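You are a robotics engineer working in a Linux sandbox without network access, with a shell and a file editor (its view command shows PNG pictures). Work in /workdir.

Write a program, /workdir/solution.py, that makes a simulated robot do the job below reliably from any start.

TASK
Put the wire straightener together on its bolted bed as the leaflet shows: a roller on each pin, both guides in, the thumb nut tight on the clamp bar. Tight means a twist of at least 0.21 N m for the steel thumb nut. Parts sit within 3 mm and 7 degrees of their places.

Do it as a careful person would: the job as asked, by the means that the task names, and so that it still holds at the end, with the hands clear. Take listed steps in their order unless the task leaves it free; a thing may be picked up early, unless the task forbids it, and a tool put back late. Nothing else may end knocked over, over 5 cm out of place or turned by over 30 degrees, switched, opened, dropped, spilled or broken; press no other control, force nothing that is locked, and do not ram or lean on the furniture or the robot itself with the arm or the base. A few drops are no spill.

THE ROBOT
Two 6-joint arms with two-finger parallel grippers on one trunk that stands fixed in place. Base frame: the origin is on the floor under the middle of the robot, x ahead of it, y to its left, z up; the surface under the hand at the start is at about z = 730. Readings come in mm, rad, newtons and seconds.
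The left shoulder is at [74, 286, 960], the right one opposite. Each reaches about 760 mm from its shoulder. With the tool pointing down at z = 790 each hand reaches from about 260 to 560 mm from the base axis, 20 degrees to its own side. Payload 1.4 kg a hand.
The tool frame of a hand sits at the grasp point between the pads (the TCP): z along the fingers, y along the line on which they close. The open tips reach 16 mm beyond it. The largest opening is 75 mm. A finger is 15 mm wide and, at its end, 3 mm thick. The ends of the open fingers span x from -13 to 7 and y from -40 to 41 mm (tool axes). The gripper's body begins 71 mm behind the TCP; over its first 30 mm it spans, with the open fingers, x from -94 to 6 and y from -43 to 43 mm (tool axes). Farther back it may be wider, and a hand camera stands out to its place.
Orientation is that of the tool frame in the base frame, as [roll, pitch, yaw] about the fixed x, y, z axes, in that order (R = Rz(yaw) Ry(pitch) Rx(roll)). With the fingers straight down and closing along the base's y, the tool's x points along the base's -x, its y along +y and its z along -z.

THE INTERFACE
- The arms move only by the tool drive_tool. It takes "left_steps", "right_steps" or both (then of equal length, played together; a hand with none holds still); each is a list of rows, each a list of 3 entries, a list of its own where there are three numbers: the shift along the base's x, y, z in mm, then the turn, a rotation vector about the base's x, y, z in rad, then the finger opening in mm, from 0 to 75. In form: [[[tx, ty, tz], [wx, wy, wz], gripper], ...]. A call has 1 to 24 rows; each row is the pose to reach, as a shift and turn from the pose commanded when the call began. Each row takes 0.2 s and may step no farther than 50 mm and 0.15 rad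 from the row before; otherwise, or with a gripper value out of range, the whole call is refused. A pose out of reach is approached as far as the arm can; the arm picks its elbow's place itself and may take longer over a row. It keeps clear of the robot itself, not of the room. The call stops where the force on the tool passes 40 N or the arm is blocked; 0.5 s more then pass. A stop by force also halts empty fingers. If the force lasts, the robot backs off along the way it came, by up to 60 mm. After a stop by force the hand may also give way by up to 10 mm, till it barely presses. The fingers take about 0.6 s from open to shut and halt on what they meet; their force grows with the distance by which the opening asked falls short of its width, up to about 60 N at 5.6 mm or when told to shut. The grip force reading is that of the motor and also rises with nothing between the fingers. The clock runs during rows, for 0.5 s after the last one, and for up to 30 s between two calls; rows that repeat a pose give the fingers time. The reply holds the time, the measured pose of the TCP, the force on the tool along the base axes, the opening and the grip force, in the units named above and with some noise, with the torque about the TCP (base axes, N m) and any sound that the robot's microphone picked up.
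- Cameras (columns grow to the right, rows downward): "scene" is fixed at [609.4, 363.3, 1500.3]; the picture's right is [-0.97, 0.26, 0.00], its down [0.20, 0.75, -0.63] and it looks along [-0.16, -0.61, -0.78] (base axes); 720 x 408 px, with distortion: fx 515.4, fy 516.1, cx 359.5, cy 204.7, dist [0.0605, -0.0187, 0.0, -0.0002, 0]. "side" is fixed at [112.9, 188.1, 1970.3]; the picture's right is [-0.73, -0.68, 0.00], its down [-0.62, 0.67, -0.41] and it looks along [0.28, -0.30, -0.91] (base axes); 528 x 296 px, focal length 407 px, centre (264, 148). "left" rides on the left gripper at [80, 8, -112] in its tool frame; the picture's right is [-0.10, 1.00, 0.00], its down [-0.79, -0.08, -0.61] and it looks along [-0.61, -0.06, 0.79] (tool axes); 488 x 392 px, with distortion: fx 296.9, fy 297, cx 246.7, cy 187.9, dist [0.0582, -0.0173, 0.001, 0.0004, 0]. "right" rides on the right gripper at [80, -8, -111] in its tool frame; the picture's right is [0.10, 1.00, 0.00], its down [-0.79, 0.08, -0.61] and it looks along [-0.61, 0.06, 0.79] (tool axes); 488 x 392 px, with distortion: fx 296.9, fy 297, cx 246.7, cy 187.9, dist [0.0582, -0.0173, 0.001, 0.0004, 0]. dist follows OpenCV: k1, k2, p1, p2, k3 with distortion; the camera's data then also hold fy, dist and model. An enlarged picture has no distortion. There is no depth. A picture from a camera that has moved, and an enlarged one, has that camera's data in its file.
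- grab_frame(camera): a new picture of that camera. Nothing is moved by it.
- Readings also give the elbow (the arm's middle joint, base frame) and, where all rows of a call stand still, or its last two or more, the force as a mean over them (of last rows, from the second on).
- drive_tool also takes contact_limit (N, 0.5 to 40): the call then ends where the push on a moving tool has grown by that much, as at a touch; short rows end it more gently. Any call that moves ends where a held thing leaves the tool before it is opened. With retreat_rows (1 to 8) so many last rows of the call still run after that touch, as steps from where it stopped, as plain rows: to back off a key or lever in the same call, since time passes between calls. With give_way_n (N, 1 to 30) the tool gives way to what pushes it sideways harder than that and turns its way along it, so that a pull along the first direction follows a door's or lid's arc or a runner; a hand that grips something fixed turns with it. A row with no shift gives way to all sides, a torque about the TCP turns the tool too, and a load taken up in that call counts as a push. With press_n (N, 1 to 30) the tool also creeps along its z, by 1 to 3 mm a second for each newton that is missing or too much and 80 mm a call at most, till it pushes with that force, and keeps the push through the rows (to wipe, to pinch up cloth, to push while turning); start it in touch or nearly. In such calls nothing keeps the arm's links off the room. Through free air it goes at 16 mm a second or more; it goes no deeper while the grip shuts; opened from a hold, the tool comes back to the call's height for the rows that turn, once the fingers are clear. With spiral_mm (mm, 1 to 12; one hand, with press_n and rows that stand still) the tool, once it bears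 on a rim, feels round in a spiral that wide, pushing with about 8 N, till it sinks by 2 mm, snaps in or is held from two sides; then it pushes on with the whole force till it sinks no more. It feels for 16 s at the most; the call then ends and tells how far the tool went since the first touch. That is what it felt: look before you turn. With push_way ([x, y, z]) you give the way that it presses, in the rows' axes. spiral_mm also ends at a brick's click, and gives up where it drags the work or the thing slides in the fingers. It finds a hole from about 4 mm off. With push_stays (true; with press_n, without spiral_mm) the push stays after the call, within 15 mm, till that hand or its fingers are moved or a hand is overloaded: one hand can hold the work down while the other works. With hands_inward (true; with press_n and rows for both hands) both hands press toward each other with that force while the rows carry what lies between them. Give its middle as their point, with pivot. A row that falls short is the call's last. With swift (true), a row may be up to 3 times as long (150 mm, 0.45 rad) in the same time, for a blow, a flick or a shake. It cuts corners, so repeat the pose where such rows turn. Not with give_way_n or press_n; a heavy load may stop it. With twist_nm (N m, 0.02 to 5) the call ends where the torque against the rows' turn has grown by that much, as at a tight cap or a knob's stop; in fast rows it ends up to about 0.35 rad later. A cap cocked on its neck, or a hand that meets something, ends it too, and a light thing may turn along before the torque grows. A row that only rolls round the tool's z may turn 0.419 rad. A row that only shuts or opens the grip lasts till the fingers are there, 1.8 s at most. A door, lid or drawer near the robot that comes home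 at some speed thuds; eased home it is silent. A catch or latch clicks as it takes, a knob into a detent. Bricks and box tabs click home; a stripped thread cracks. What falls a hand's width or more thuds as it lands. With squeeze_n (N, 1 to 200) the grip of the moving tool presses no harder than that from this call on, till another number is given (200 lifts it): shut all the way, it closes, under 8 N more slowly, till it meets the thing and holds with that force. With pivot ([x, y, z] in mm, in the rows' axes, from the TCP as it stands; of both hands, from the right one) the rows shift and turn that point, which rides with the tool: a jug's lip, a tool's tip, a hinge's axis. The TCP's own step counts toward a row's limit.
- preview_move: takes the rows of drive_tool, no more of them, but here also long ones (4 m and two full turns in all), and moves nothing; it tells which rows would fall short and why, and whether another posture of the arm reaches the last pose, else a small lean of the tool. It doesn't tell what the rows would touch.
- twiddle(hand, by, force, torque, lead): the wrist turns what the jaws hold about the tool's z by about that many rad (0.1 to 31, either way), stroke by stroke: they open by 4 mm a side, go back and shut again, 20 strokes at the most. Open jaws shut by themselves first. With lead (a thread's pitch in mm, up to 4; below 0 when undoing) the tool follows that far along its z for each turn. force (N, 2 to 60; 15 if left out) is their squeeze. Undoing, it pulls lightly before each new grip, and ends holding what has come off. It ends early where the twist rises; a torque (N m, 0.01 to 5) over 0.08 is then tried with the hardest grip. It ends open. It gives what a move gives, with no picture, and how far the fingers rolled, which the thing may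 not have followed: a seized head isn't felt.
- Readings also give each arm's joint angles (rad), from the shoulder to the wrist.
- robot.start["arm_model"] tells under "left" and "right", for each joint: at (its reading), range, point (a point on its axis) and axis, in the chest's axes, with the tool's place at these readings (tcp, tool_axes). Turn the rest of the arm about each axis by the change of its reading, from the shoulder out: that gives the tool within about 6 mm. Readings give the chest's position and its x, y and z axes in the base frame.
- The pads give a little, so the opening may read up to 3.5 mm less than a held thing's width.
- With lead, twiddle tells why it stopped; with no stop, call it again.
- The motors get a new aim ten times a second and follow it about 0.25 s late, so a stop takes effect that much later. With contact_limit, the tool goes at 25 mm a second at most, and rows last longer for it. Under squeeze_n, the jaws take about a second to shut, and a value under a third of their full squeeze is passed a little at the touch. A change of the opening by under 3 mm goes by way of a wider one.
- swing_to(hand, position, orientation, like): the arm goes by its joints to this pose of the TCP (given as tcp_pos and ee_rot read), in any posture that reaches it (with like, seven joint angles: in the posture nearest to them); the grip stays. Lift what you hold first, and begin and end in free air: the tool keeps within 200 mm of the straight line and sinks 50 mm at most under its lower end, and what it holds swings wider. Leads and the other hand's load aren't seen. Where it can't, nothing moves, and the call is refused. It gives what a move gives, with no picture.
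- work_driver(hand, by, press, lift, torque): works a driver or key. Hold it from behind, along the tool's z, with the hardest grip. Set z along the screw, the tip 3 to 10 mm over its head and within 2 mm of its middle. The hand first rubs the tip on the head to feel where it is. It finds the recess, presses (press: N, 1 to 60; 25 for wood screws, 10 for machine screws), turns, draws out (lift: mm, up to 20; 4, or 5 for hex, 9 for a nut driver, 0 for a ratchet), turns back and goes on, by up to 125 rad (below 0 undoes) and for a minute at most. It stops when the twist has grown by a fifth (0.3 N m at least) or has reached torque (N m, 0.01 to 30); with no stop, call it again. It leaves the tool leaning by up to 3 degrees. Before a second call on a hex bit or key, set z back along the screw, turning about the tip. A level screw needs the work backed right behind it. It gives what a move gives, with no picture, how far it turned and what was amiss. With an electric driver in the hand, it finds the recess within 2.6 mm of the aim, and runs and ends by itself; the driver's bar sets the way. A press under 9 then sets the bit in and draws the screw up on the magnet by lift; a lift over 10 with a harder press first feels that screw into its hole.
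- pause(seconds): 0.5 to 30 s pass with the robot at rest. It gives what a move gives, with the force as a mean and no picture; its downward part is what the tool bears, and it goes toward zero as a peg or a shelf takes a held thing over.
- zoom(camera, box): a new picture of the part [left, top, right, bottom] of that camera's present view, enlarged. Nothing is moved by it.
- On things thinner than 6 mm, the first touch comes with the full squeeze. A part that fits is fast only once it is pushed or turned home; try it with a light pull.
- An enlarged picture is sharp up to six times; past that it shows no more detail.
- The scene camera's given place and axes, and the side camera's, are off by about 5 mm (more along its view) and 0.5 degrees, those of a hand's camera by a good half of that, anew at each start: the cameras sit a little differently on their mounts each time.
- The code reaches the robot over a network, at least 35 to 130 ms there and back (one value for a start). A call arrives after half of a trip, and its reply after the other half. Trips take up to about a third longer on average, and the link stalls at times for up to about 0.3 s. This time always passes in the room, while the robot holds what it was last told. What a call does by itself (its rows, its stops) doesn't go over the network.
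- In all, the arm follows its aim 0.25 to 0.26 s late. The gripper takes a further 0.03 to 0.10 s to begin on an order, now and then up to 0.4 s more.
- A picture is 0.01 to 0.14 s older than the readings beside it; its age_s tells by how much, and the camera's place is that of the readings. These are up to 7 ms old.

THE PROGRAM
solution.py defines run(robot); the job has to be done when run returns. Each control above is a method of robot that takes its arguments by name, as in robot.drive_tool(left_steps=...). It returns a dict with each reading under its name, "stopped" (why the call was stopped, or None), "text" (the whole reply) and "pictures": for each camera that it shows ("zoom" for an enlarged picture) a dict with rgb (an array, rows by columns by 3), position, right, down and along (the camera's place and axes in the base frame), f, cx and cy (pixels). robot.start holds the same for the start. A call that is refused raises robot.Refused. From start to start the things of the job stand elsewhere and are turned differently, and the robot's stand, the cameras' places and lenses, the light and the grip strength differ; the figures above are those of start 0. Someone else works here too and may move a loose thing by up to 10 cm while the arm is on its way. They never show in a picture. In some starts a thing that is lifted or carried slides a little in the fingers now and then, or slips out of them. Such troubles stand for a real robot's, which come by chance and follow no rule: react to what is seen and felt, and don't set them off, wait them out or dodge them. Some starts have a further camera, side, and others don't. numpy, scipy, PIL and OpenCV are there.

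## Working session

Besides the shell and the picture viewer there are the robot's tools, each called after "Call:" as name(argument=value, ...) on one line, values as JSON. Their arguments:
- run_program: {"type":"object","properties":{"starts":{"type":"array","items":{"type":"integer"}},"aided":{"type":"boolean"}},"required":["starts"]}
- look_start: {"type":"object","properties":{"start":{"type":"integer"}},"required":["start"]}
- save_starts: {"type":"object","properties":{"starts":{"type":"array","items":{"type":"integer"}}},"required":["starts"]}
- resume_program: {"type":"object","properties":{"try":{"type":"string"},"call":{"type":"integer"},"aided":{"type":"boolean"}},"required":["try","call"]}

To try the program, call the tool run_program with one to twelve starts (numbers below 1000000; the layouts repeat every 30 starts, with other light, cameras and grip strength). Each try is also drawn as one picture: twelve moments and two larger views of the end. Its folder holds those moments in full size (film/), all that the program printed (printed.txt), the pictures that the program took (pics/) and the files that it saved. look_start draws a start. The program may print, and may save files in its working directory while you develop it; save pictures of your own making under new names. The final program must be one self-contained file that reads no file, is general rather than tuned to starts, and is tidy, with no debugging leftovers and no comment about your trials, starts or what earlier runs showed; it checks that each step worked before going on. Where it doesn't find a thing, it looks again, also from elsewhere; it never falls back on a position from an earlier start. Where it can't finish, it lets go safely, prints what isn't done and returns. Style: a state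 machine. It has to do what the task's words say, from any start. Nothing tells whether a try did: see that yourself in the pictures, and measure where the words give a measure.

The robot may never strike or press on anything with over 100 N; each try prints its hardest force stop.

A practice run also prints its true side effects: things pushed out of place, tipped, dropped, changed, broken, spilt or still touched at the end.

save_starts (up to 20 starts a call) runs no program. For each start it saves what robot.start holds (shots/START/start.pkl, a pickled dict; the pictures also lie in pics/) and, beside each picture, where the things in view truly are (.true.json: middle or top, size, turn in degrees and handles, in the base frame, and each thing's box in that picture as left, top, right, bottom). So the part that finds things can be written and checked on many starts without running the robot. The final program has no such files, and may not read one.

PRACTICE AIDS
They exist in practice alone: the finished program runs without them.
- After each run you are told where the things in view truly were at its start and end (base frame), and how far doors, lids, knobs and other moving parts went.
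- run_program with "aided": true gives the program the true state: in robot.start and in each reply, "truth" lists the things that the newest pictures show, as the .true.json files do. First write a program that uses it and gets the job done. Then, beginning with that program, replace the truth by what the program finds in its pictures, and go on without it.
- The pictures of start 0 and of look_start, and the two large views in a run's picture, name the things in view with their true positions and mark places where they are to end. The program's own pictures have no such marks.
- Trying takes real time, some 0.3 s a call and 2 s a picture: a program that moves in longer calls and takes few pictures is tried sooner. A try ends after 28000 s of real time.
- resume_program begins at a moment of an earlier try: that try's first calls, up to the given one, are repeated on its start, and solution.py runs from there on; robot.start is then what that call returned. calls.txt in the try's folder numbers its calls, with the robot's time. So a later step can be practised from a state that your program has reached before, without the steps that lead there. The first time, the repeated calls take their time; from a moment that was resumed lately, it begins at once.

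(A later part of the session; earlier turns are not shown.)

```bash
cd /workdir; cat src/p1*.py src/p2*.py
```

```text
"""Puts the wire straightener together on its bolted bed.

All places are kept in the bed's frame: origin under the middle of the plate, x toward the
stud, y to the left, z up from the table; lengths are in mm and angles in rad. The scene camera
finds the bed and the parts. Each arm is calibrated against the bed with its own camera, which
then guides every grasp and every fit. A state machine works through the leaflet's steps.
"""
import collections
import copy
import enum
import itertools
from dataclasses import dataclass, field

import cv2
import numpy as np
from scipy.ndimage import maximum_filter
from scipy.optimize import least_squares
from scipy.spatial import ConvexHull
from scipy.spatial.transform import Rotation

DEG = np.pi / 180
X, Y, Z = np.eye(3)
inv, norm = np.linalg.inv, np.linalg.norm


# ---------------------------------------------------------------------------- rigid motions

def pose_of(rotation=None, position=(0, 0, 0)):
    pose = np.eye(4)
    if rotation is not None:
        pose[:3, :3] = rotation
    pose[:3, 3] = position
    return pose


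def shift(*position):
    return pose_of(None, np.hstack(position))


def about(axis, angles):
    """Turns about a unit axis through the origin, one 4 x 4 matrix for each angle."""
    angles = np.asarray(angles, float)[..., None, None]
    cross = np.zeros((4, 4))
    cross[:3, :3] = np.cross(np.eye(3), axis)
    return np.eye(4) + np.sin(angles) * cross + (1 - np.cos(angles)) * (cross @ cross)


def apply(pose, points):
    return np.asarray(points, float) @ pose[:3, :3].T + pose[:3, 3]


def motion(twist, pivot=(0, 0, 0)):
    """The motion that shifts the pivot by twist[:3] and turns about it by twist[3:]."""
    rotation = Rotation.from_rotvec(twist[3:]).as_matrix()
    return pose_of(rotation, pivot - rotation @ pivot + twist[:3])


def twist_of(move, pivot=(0, 0, 0)):
    return np.r_[apply(move, pivot) - pivot, Rotation.from_matrix(move[:3, :3]).as_rotvec()]


def between(start, end):
    """Shift and rotation vector that take one pose to another."""
    return twist_of(end @ inv(start), start[:3, 3])


def yaw_of(pose):
    return np.arctan2(pose[1, 0], pose[0, 0])


def wrap(angle, period=2 * np.pi):
    return (angle + period / 2) % period - period / 2


def ramp(values, low, high):
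    return np.clip((values - low) / (high - low), 0, 1)


def spread(xy, z, tilt, yaw):
    """How far a pose may be off, as six standard deviations (angles given in degrees)."""
    return np.array([xy, xy, z, tilt * DEG, tilt * DEG, yaw * DEG])


# ---------------------------------------------------------------------------- shapes

class Solid:
    """A convex body, by its corners and its face planes."""

    def __init__(self, corners, planes=None):
        self.corners = np.asarray(corners, float)
        if planes is None:
            planes = np.unique(ConvexHull(self.corners).equations.round(5), axis=0)
        self.planes = planes

    def moved(self, pose):
        return Solid(apply(pose, self.corners), self.planes @ inv(pose))

    def distance(self, points):
        return (points @ self.planes[:, :3].T + self.planes[:, 3]).max(-1)

    def skin(self, step):
        """Points about one step apart all over the surface."""
        found = []
        for triangle in self.corners[ConvexHull(self.corners).simplices]:
            n = int(np.ceil(norm(triangle - triangle[[1, 2, 0]], axis=1).max() / step * 2))
            shares = [(i, j, n - i - j) for i in range(n + 1) for j in range(n + 1 - i)]
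            found.append(np.array(shares) / n @ triangle)
        kept = list(self.corners)
        for point in np.vstack(found):
            if norm(np.array(kept) - point, axis=1).min() > step * 0.85:
                kept.append(point)
        return np.array(kept)


def cuboid(xs, ys, zs):
    return Solid(list(itertools.product(xs, ys, zs)))


def polygon(radius, sides, x=0, y=0):
    angles = (np.arange(sides) + 0.5) * 2 * np.pi / sides
    return np.c_[x + radius * np.cos(angles), y + radius * np.sin(angles)]


def prism(outline, zs):
    return Solid([(x, y, z) for x, y in outline for z in zs])


def hidden(eye, points, solids, slack=0.12):
    """Which of the points lie behind or inside one of the solids, seen from the eye."""
    if not solids or not len(points):
        return np.zeros(len(points), bool)
    planes = np.vstack([solid.planes for solid in solids])
    starts = np.cumsum([0] + [len(solid.planes) for solid in solids[:-1]])
    here = points @ planes[:, :3].T + planes[:, 3] + slack
    change = planes[:, :3] @ eye + planes[:, 3] + slack - here
    crossing = -here / np.where(abs(change) < 1e-9, 1e-9, change)
    enter = np.maximum.reduceat(np.where(change <= -1e-9, crossing, 0), starts, axis=1)
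    leave = np.minimum.reduceat(np.where(change > -1e-9, crossing, 1), starts, axis=1)
    return (leave > np.maximum(enter, 0)).any(1)


class Shape:
    """The edges and the solids of a rigid thing, in its own frame."""

    def __init__(self, step):
        self.step = step
        self.samples = np.empty((0, 6))     # point and tangent
        self.rounds = []                    # cylinders, whose outline depends on the eye
        self.solids = []

    def sampled(self, start, end):
        start, way = np.array(start, float), np.subtract(end, start)
        n = max(2, round(norm(way) / self.step))
        shares = (np.arange(n)[:, None] + 0.5) / n
        return np.c_[start + shares * way, np.tile(way / norm(way), (n, 1))]

    def line(self, *corners):
        for start, end in zip(corners, corners[1:]):
            self.samples = np.vstack([self.samples, self.sampled(start, end)])

    def loop(self, outline, z):
        self.line(*[(x, y, z) for x, y in [*outline, outline[0]]])

    def ring(self, x, y, z, radius, pose=np.eye(4), density=1.5):
        ways = polygon(1, round(density * 2 * np.pi * radius / self.step))
        points = np.c_[(x, y) + radius * ways, np.full(len(ways), z)]
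        tangents = np.c_[-ways[:, 1], ways[:, 0], np.zeros(len(ways))]
        rows = np.c_[apply(pose, points), tangents @ pose[:3, :3].T]
        self.samples = np.vstack([self.samples, rows])

    def prism(self, outline, low, high):
        self.loop(outline, low)
        self.loop(outline, high)
        for x, y in outline:
            self.line((x, y, low), (x, y, high))
        self.solids.append(prism(outline, (low, high)))

    def box(self, xs, ys, zs):
        self.prism([(xs[0], ys[0]), (xs[1], ys[0]), (xs[1], ys[1]), (xs[0], ys[1])], *zs)

    def cylinder(self, x, y, low, high, radius, chamfer=0.0):
        self.rounds.append((x, y, low + chamfer, high - chamfer, radius))
        levels = [(low, radius - chamfer), (low + chamfer, radius),
                  (high - chamfer, radius), (high, radius - chamfer)]
        for z, r in sorted(set(levels)):
            self.ring(x, y, z, r, density=1)
        self.solids.append(Solid([(*p, z) for z, r in levels for p in polygon(r, 24, x, y)]))

    def edges(self, eye):
        """The edge samples that the thing itself does not hide from the eye."""
        rows = [self.samples]
        for x, y, low, high, radius in self.rounds:
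            toward = np.arctan2(eye[1] - y, eye[0] - x)
            half = np.arccos(radius / max(radius, np.hypot(eye[0] - x, eye[1] - y)))
            for angle in (toward - half, toward + half):
                foot = (x + radius * np.cos(angle), y + radius * np.sin(angle))
                rows.append(self.sampled((*foot, low), (*foot, high)))
        rows = np.vstack(rows)
        return rows[~hidden(eye, rows[:, :3], self.solids)]

    def placed(self, pose):
        return [solid.moved(pose) for solid in self.solids]


# ---------------------------------------------------------------------------- the things

TABLE_HEIGHT = 730
PLATE_TOP, END_GUIDE_TOP, RAIL_TOP, STUD_TOP, PIN_TOP = 10, 17.55, 26, 52, 52
RAIL_HOLES = [(-36.5, y) for y in (0, -52, 52)]
BLOCK_HOLES = [(x, -10) for x in (-26, 26)]
SOCKETS = [(-21.5, y) for y in (-99, 99)]
STUD = (38, 0)
GUIDE_HOLE = 5                          # how far above its middle the wire passes through a guide
RACK_HOLES = [(0, y) for y in (-76, -38, 0, 38, 76)]


def bed_shape():
    bed, foot = Shape(2), PLATE_TOP + 0.2
    corners = np.array([(-1, -1), (1, -1), (1, 1), (-1, 1)])
    bed.loop(corners * (64.5, 114.6), 9.45)
    bed.loop(corners * (64.9, 114.8), 0.9)
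    bed.solids.append(prism(corners * (64.5, 114.6), (0.9, 9.45)))
    bed.box((-56, -20), (-78, 78), (foot, RAIL_TOP))
    bed.box((25.7, 63.7), (-15.2, 15.2), (foot, 25.4))
    for x, y in RAIL_HOLES:
        bed.ring(x, y, RAIL_TOP, 5.1, density=2)
    for side in (-1, 1):
        bed.box((55.2, 63.7), (11.7 * side, 15.3 * side), (25.4, 32.6))
        bed.box((-17.8, 24.7), (45.75 * side, 51.2 * side), (foot, END_GUIDE_TOP))
        for x in (-52, 49.9):
            bed.prism(polygon(7, 6)[:, ::-1] + (x, 100 * side), foot, 13.6)
    for x, y in SOCKETS:
        bed.prism((x, y) + corners * (11.1, 8.1), foot, 25.7)
        bed.loop((x, y) + corners * (8.33, 5.32), 25.7)
    bed.cylinder(*STUD, 22, STUD_TOP, 3.82, 0.8)
    return bed


def slab_shape(size, holes, radius, step):
    slab = Shape(step)
    half = np.array(size) / 2
    slab.box(*np.c_[-half, half])
    for (x, y), z in itertools.product(holes, (-half[2], half[2])):
        slab.ring(x, y, z, radius, density=2)
    return slab


def guide_shape():
    guide = slab_shape((9.7, 15.7, 35.7), [], 0, 0.8)
    for x in (-4.85, 4.85):
        guide.ring(0, 0, 0, 2.2, shift(x, 0, GUIDE_HOLE) @ about(Y, np.pi / 2))
    return guide


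def nut_shape():
    nut = Shape(1)
    nut.cylinder(0, 0, -2.5, 7.5, 14.65)
    nut.cylinder(0, 0, -7.5, -2.5, 7.7)
    for z in (-7.5, 7.5):
        nut.ring(0, 0, z, 4.25)
    return nut


def roller_shape():
    roller = Shape(1)
    roller.cylinder(0, 0, -7, 7, 16, 0.85)
    roller.rounds = [(0, 0, -6.15, -2.15, 16), (0, 0, 2.15, 6.15, 16)]      # parted by the groove
    for side in (-1, 1):
        roller.ring(0, 0, 2.15 * side, 16, density=1)
        roller.ring(0, 0, 7 * side, 5.25)
    return roller


def pin_shape():
    pin = Shape(0.7)
    pin.cylinder(0, 0, -21, 21, 4.95, 1.2)
    return pin


def rack_shape():
    rack = Shape(3)
    rack.box((-24, 24), (-100, 100), (-13, -1))
    rack.box((-18, 18), (-98, 98), (-1, 13))
    return rack


def reel_shape():
    reel = Shape(2)
    reel.cylinder(0, 0, -10, 10, 25)
    return reel


@dataclass(eq=False)
class Kind:
    """A kind of thing. Its frame lies in its middle, with z up when it stands."""
    name: str
    count: int
    shape: Shape
    size: tuple
    colour: str
    turns: int = 1              # how many turns about z leave it the same; 0 for a round thing
    bite: float = 0             # how far below its top the fingertips grip it
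    falls: tuple = ()           # the turns that take it from standing to its other ways to rest

    @property
    def rests(self):
        """The poses in which it can rest on the table at the origin, the standing one first."""
        return [shift(0, 0, abs(turn[2, :3]) @ self.size / 2) @ turn for turn in (np.eye(4), *self.falls)]

    @property
    def corners(self):
        return np.vstack([solid.corners for solid in self.shape.solids])


ON_SIDE, ON_HEAD = about(X, 90 * DEG), about(X, 180 * DEG)
ON_FACE = ON_SIDE @ about(Z, 90 * DEG)
BED = bed_shape()
BLOCK = Kind("slide block", 1, slab_shape((90, 44, 16), BLOCK_HOLES, 5.3, 1.5),
             (90, 44, 16), "yellow", 1, 5.5)
BAR = Kind("clamp bar", 1, slab_shape((21.7, 49.7, 11.7), [(0, 0)], 4.6, 1),
           (22, 50, 12), "red", 2, 8.5, (ON_FACE,))
NUT = Kind("thumb nut", 1, nut_shape(), (30, 30, 15), "grey", 0, 10, (ON_SIDE, ON_HEAD))
PIN = Kind("pin", 5, pin_shape(), (10, 10, 42), "grey", 0, 14, (ON_SIDE,))
ROLLER = Kind("roller", 5, roller_shape(), (32, 32, 14), "black", 0, 10.5, (ON_SIDE,))
GUIDE = Kind("guide", 2, guide_shape(), (10, 16, 36), "yellow", 2, 14, (ON_SIDE, ON_FACE))
RACK = Kind("pin rack", 1, rack_shape(), (48, 200, 26), "yellow", 2)
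REEL = Kind("reel", 2, reel_shape(), (50, 50, 20), "bright", 0)
PARTS = [BLOCK, BAR, NUT, ROLLER, GUIDE, PIN]


@dataclass(eq=False)
class Thing:
    kind: Kind
    pose: np.ndarray
    score: float = 1.0
    seen_from: np.ndarray = None
    top_unknown: bool = False   # a fallen guide's ends look alike but for its hole

    @property
    def at(self):
        return self.pose[:3, 3]

    @property
    def corners(self):
        return apply(self.pose, self.kind.corners)

    def solids(self):
        return self.kind.shape.placed(self.pose)


# The hand, in its tool frame. A finger is given by levels along z: its back edge (x), and how
# far its inner and its outer face lie from the plane in which the two fingers meet.
FINGER_FRONT = 6.9
FINGER_LEVELS = [(17.2, -4.4, 0, 1.63), (-12.45, -27.6, 0.24, 7.1), (-30, -44.8, 1.85, 14.4),
                 (-50, -92, 3, 24.5), (-71, -94, 3, 24.5)]
FINGER = [Solid([(x, y, z) for z, back, *ys in pair for x in (FINGER_FRONT, back) for y in ys])
          for pair in zip(FINGER_LEVELS, FINGER_LEVELS[1:])]
HAND_BODY = [cuboid((-94, 12), (-50, 50), (-90, -68)),
             prism(polygon(32, 8, -44, 0), (-200, -90))]
CAMERA_BODY = [cuboid((-14, 86), (-13, 13), (-128, -114)),
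               cuboid((-12, 12), (-20, 20), (-22, 2)).moved(shift(80, 0, -112) @ about(Y, -0.66))]


def hand_solids(opening):
    fingers = [Solid(solid.corners * (1, side, 1) + (0, side * opening / 2, 0))
               for solid in FINGER for side in (-1, 1)]
    return fingers + HAND_BODY


def finger_outline(opening):
    """The edges of the fingers that stand out against what lies beyond them."""
    outline = Shape(1)
    for side in (-1, 1):
        half = side * opening / 2
        front = [(FINGER_FRONT, half + side * outer, z) for z, _, _, outer in FINGER_LEVELS[:3]]
        back = [(x, half + side * inner, z) for z, x, inner, _ in FINGER_LEVELS[:3]]
        outline.line(*front)
        outline.line(*back)
        outline.line(front[0], back[0])
    return outline
```

```bash
cd /workdir; cat src/p4*.py
```

```text
# ---------------------------------------------------------------------------- finding things

WORK_AREA = ((-330, 250), (-470, 400))


def grid(xs, ys, step, height=0):
    """Points of a level grid, with x along the first index."""
    x, y = np.meshgrid(np.arange(*xs, step), np.arange(*ys, step), indexing="ij")
    return np.stack([x, y, np.full(x.shape, height)], -1).astype(float)


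def likeness(colour, rgb, table):
    """How much, from 0 to 1, pixels look like a colour, taking the table for a middle grey."""
    red, green, blue = np.moveaxis(np.log((rgb + 6.0) / (table + 6.0)), -1, 0)
    light, warmth = (red + green + blue) / 3, red - blue
    tint = np.hypot(red - green, green - blue)
    if colour == "table":
        return ramp(tint, 0.16, 0.08) * ramp(light, -0.85, -0.65)
    if colour == "green":
        return ramp(green - (red + blue) / 2, 0.08, 0.16) * ramp(green - red, 0.05, 0.15)
    if colour == "black":
        return ramp(light, -0.2, -0.7) * ramp(tint, 0.5, 0.3)
    if colour == "grey":
        return ramp(tint, 0.45, 0.25) * ramp(light, -1.1, -0.7)
    if colour == "red":
        return ramp(red - green, 0.25, 0.45) * ramp(red - 2 * green + blue, 0.05, 0.3)
    if colour == "yellow":
        glare = 1 + ramp(rgb[..., 0], 240, 255)
        return ramp(warmth * glare, 0.12, 0.3) * ramp((green - blue) * glare, 0.08, 0.2)
    return ramp(tint, 0.12, 0.25)


def find_bed(view):
    """The bed's pose in the frame that the view's pose is given in, by its colour and edges."""
    step = 4
    points = grid((100, 900), (-600, 600), step, TABLE_HEIGHT + 14)
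    pixels = view.project(points)
    colours, seen = sample(view.rgb, pixels), view.inside(pixels)
    near = seen & (norm(points[..., :2] - (450, 0), axis=-1) < 300)
    green = (likeness("green", colours, np.median(colours[near], 0)) * seen).astype("f4")
    cells, best = grid((-160, 161), (-160, 161), step), (-np.inf,)
    for yaw in np.arange(0, 180, 4) * DEG:
        beyond = (abs(apply(about(Z, -yaw), cells)[..., :2]) - (65, 115)).max(-1)
        match = cv2.filter2D(green, -1, (beyond < 0) - 1.5 * ((beyond > 8) & (beyond < 22)))
        if match.max() > best[0]:
            best = match.max(), points[np.unravel_index(match.argmax(), match.shape)], yaw
    _, centre, yaw = best
    poses = [shift(centre[:2], TABLE_HEIGHT) @ about(Z, yaw + (half + nudge) * DEG)
             for half in (0, 180) for nudge in (-4, -2, 0, 2, 4)]
    fits = [fit(view, BED, slid(view, pose, slide), spread(10, 6, 0.5, 3), (2, 1.4, 1, 0.7))
            for _, pose, slide in best_slides(view, view.edge_maps(1), BED, poses, 12, 4)]
    return max(fits, key=lambda found: found.support)


def slid(view, pose, slide):
    """The pose, moved over the table so that its picture slides by so many pixels."""
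    centre = pose[:3, 3]
    return shift(view.ground(view.project(centre) + slide, centre[2]) - centre) @ pose


def tile_boxes(view, points):
    """Overlapping boxes for enlarged pictures that together show these points in detail."""
    pixels = view.project(points)
    pixels = pixels[view.inside(pixels)]
    size = view.size / np.clip(1.3 / view.scale(np.zeros(3)), 2, 4)
    low, high = pixels.min(0), np.maximum(pixels.max(0) - size, pixels.min(0))
    overlap = 60 * view.scale(np.zeros(3))
    counts = np.ceil((high - low) / (size - overlap)).astype(int) + 1
    corners = itertools.product(*[np.linspace(*ends) for ends in zip(low, high, counts)])
    corners = [np.minimum(corner, view.size - size) for corner in corners]
    return [[int(value) for value in (*corner, *(corner + size))] for corner in corners
            if (abs(pixels - corner - size / 2) < size / 2 - overlap / 3).all(1).any()]


def table_colour(view, things=()):
    """The colour of the bare table in a picture."""
    pixels = grid((4, view.size[0] - 4), (4, view.size[1] - 4), 12)[..., :2].reshape(-1, 2)
    points = view.ground(pixels)
    bare = (abs(points[:, :2] - (-70, -40)) < (235, 350)).all(1)
    solids = [BED.solids[0], *view.screens, *[s for thing in things for s in thing.solids()]]
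    bare[bare] = ~hidden(view.eye, points[bare] + 0.5 * Z, solids)
    colours = sample(cv2.blur(view.rgb, (3, 3)), pixels[None, bare | (bare.sum() < 20)])[0]
    colours = colours.astype(float)
    hues = np.log(colours[:, [0, 2]] + 6) - np.log(colours[:, 1:2] + 6)
    plain = norm(hues, axis=1) < 0.35
    common = np.median(hues[plain | ~plain.any()], 0)
    apart = norm(hues - common, axis=1)
    return np.median(colours[apart <= np.quantile(apart, 0.4)], 0)


def colours_of(view, kind, pose):
    """Colours that a picture has inside a thing's outline, and just outside it."""
    corners = view.project(apply(pose, kind.corners))
    hull = cv2.convexHull(corners.astype("f4"))[:, 0]
    rim = np.vstack([hull + share * (np.roll(hull, 1, 0) - hull) for share in (0, 0.33, 0.67)])
    middle = view.project(pose[:3, 3])
    outward = (rim - middle) / norm(rim - middle, axis=1, keepdims=True)
    for pixels in (np.vstack([middle + part * (rim - middle) for part in (0.4, 0.6, 0.8)]),
                   rim + outward * (2 + 4 * view.scale(pose[:3, 3]))):
        seen = view.inside(pixels) & ~hidden(view.eye, view.ground(pixels, pose[2, 3]), view.screens)
        yield sample(view.rgb, pixels[None])[0, seen] if seen.any() else view.table[None]


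def colour_match(view, kind, pose):
    """How well a thing's colour fills its outline, less how much it spills beyond it."""
    inside, outside = colours_of(view, kind, pose)
    glare = 0.7 * ramp(inside.min(1), 235, 250)
    within = np.maximum(likeness(kind.colour, inside, view.table), glare).mean()
    beyond = likeness(kind.colour, outside, view.table).mean()
    if kind.colour == "grey":
        return within
    return min(1, within * (2 if kind.colour == "black" else 1)) - 0.6 * beyond


def rated(view, kind, found):
    """A fit as a thing, scored by its edges and its colour."""
    score = found.support * ramp(colour_match(view, kind, found.pose), -0.2, 0.7)
    return Thing(kind, found.pose, score * ramp(found.shown, 0.2, 0.7), view.eye)


def locate(view, kind, poses, radius, doubt, tries=4):
    """The best match for a thing within a radius of any of these poses, which share a place."""
    centre, extent = poses[0][:3, 3], norm(kind.size) / 2
    coarse = view.excerpt(centre, extent + radius, min(1.5, 32 / extent))
    reach = int(radius * coarse.scale(centre)) + 2
    blur = max(2, 1.5 * view.scale(centre) / coarse.scale(centre))
    widths = (*np.geomspace(blur, 1.4, 3), 1, 0.7)
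    matches = best_slides(coarse, coarse.edge_maps(1.2), kind.shape, poses, reach, tries)
    found = [rated(view, kind, fit(view, kind.shape, slid(coarse, pose, slide), doubt, widths))
             for _, pose, slide in matches]
    return max(found, key=lambda thing: thing.score)


def roller_or_nut(view, thing):
    """Tells the two discs apart, by their bores and by how dark their sides are."""
    roller, nut = (fit(view, kind.shape, thing.pose, spread(5, 1, 0.2, 5)) for kind in (ROLLER, NUT))
    within, _ = colours_of(view, ROLLER, roller.pose)
    light = np.quantile(np.log((within + 6.0) / (view.table + 6.0)).mean(1), 0.15)
    if (roller.support - nut.support + 0.06) / 0.04 - (light + 1.05) / 0.3 > 0:
        return rated(view, ROLLER, roller)
    return rated(view, NUT, nut)


def any_yaw(kind, rest, place):
    """The poses of a thing that rests on a place in one way, however it is turned there."""
    turns = kind.turns if abs(rest[2, 2]) > 0.999 else 1
    return shift(place) @ about(Z, np.arange(0, 360 / turns, 6) * DEG if turns else [0]) @ rest


def upright(pose):
    return pose[2, 2] > 0.9


def on_bed(points):
    return (abs(points[..., :2]) < (62, 112)).all(-1)


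def hole_lead(view, pose):
    """How much more a guide's near face shows its hole at this pose than end for end."""
    face = np.sign(apply(inv(pose), view.eye)[0]) * GUIDE.size[0] / 2

    def colour(z):
        spots = np.c_[np.full(8, face), polygon(1, 8, 0, z)]
        return sample(view.soft, view.project(apply(pose, spots))[None])[0].mean(0)

    plain = np.median([colour(z) for z in (-12, 0, 12)], 0)
    return norm(colour(GUIDE_HOLE) - plain) - norm(colour(-GUIDE_HOLE) - plain)


def likely_places(view, kind, known):
    """Places, best first, where a picture has an unknown patch of this kind's size and colour."""
    step = 2
    points = grid(*WORK_AREA, step, kind.size[2] / 2)
    pixels = view.project(points)
    seen = view.inside(pixels)
    image = (likeness(kind.colour, view.rgb, view.table) * view.fresh).astype("f4")
    if kind.colour == "grey":
        slope = np.hypot(*[cv2.Sobel(view.soft.mean(2), -1, *way) for way in ((1, 0), (0, 1))])
        image *= ramp(slope, 0.04, 0.2)
    for thing in known:
        if thing.kind.colour == kind.colour:
            image *= 1 - view.silhouette(thing.corners)
    patch = sample(image, pixels) * seen
    width = np.sqrt(kind.size[0] * kind.size[1]) / 2.5 / step
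    patch = cv2.GaussianBlur(patch, (0, 0), width) - cv2.GaussianBlur(patch, (0, 0), 2.2 * width)
    peaks = (patch == maximum_filter(patch, int(3 * width))) & (patch > 0.04) & seen
    return points[peaks][np.argsort(-patch[peaks])]


def toward(eye, point, height):
    """Where the ray from an eye through a point comes to a height."""
    return eye + (point - eye) * (height - eye[2]) / (point[2] - eye[2])


def footings(eye, point, half, solids, margin):
    """The spots on the table and on top of solids where a thing with this half height could
    rest and be seen toward a point, the highest first."""
    spots = {0: toward(eye, point, half) - half * Z}
    for solid in solids:
        top = solid.corners[:, 2].max()
        spot = toward(eye, point, top + half) - half * Z
        if top < 45 and solid.distance(spot - Z) < margin:
            spots[round(top / 2)] = spot
    return [spots[level] for level in sorted(spots, reverse=True)]


def sunk(thing, solids):
    """Whether the upper half of a thing would lie within one of the solids."""
    points = (thing.at + thing.corners) / 2
    points[:, 2] = np.maximum(points[:, 2], thing.at[2])
    return any(solid.distance(points).min() < -1.5 for solid in solids)


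def detect(view, kind, known, room, fallen):
    """What seems to be of this kind in a picture, besides the known things. One that may have
    fallen is looked for in every way to rest, and on other things too."""
    solids = BED.solids + [solid for thing in known for solid in thing.solids()]
    view = view.behind(solids)
    places = likely_places(view, kind, known)
    places = places[room.on_table(places)]
    if fallen:
        guesses = [(rest, spot) for place in places[:kind.count + 3] for rest in kind.rests
                   for spot in footings(view.eye, place, rest[2, 3], solids, 3)]
    else:
        guesses = [(kind.rests[0], place * (1, 1, 0)) for place in places[~on_bed(places)][:kind.count + 3]]
    found = [locate(view, kind, any_yaw(kind, rest, spot), 8 + max(kind.size) / 4,
                    spread(5, 3, 8, 15) if spot[2] > 1 else spread(5, 0.7, 0.2, 15)) for rest, spot in guesses]
    if kind in (ROLLER, NUT) and not fallen:
        found = [roller_or_nut(view, thing) for thing in found]
    return [thing for thing in found if room.on_table(thing.at) and not (fallen and sunk(thing, solids))]


def in_both(views, kind, poses, doubt):
    """The match for a thing near these poses that two views bear out best."""
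    found = []
    for first, second in (views, views[::-1]):
        one = locate(first, kind, poses, 16, doubt)
        two = locate(second, kind, [one.pose], 2 * doubt[2] + 3, doubt)
        for _ in range(3 if doubt[2] > 1 else 0):
            one = locate(first, kind, [two.pose], 2 * doubt[2], doubt, 2)
            two = locate(second, kind, [one.pose], 2 * doubt[2], doubt, 2)
        agreement = ramp(norm(one.at - two.at), 9, 4.5)
        found.append(Thing(kind, two.pose, np.sqrt(one.score * two.score) * agreement))
    return max(found, key=lambda thing: thing.score)


def closer_look(views, kind, lead, solids):
    """How a thing of this kind may lie where a lead was seen, by two views from near by: level
    on the table or on something else, or failing that, leaning on something."""
    guesses = [(rest, spot) for rest in kind.rests
               for spot in footings(lead.seen_from, lead.at, rest[2, 3], solids, 12)]
    found = [in_both(views, kind, any_yaw(kind, *guess), spread(5, 0.5, 0.1, 15)) for guess in guesses]
    if max(thing.score for thing in found) < 0.55:
        for rest, spot in [guess for guess in guesses if guess[1][2] > 1]:
            middle = toward(lead.seen_from, lead.at, rest[2, 3] + 0.7 * spot[2])
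            poses = np.vstack([any_yaw(kind, about(X, lean * DEG) @ pose_of(rest[:3, :3]), middle)
                               for lean in (15, 35)])
            found.append(in_both(views, kind, poses, spread(5, 4, 10, 15)))
            found[-1].score -= 0.06
    return [thing for thing in found if not sunk(thing, solids)]


def overlap(one, other):
    """Whether two things would take up the same space. A pin may stand in the other's hole."""
    pairs = ((one, other), (other, one))
    if any(a.kind is PIN and upright(a.pose) and b.kind in (RACK, BLOCK, ROLLER) for a, b in pairs):
        return False
    return any((solid.distance(np.vstack([b.at, 0.3 * b.at + 0.7 * b.corners])) < 0).any()
               for a, b in pairs for solid in a.solids())


def sift(found, known, least=0.45, spare=0):
    """The best of the finds, as many as are missing of each kind and none within another."""
    kept = list(known)
    for thing in sorted(found, key=lambda thing: -thing.score):
        enough = sum(other.kind is thing.kind for other in kept) >= thing.kind.count + spare
        if thing.score > least and not enough and not any(overlap(thing, other) for other in kept):
            kept.append(thing)
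    return kept[len(known):]


def table_edges(view):
    """The x of the table's near edge and the y of its right edge, where the wall stands."""
    step = 3
    points = grid((-450, 120), (-600, 200), step)
    pixels = view.project(points)
    bare = (likeness("table", sample(view.rgb, pixels), view.table) - 0.45) * view.inside(pixels)
    xs, ys = points[:, 0, 0], points[0, :, 1]
    near = xs[np.cumsum(bare[::-1, ys > -330].mean(1))[::-1].argmax()]
    right = ys[np.cumsum(bare[xs > -230, ::-1].mean(0))[::-1].argmax()]
    return min(near, -150), min(right, -250)


def leaflet_foot(view):
    """Two points of the line on which the leaflet stands, by where its bright paper begins."""
    ys, xs = (-260, 60), np.arange(100, 240, 5)
    light = np.log((view.rgb + 6.0) / (view.table + 6.0)).mean(2).astype("f4")

    def contrast(ends):
        line = np.linspace(*np.c_[ends, ys, (0, 0)], 40)
        pixels = view.project(line + np.array([-14, -9, -4, 3, 7, 11])[:, None, None] * X)
        before, beyond = sample(ramp(light, 0.15, 0.45), pixels).reshape(2, -1)
        return (beyond - 2 * before) @ view.inside(pixels[3:]).ravel()

    best = max(itertools.product(xs, xs), key=contrast)
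    return np.c_[best if contrast(best) > 20 else (150, 150), ys]
```

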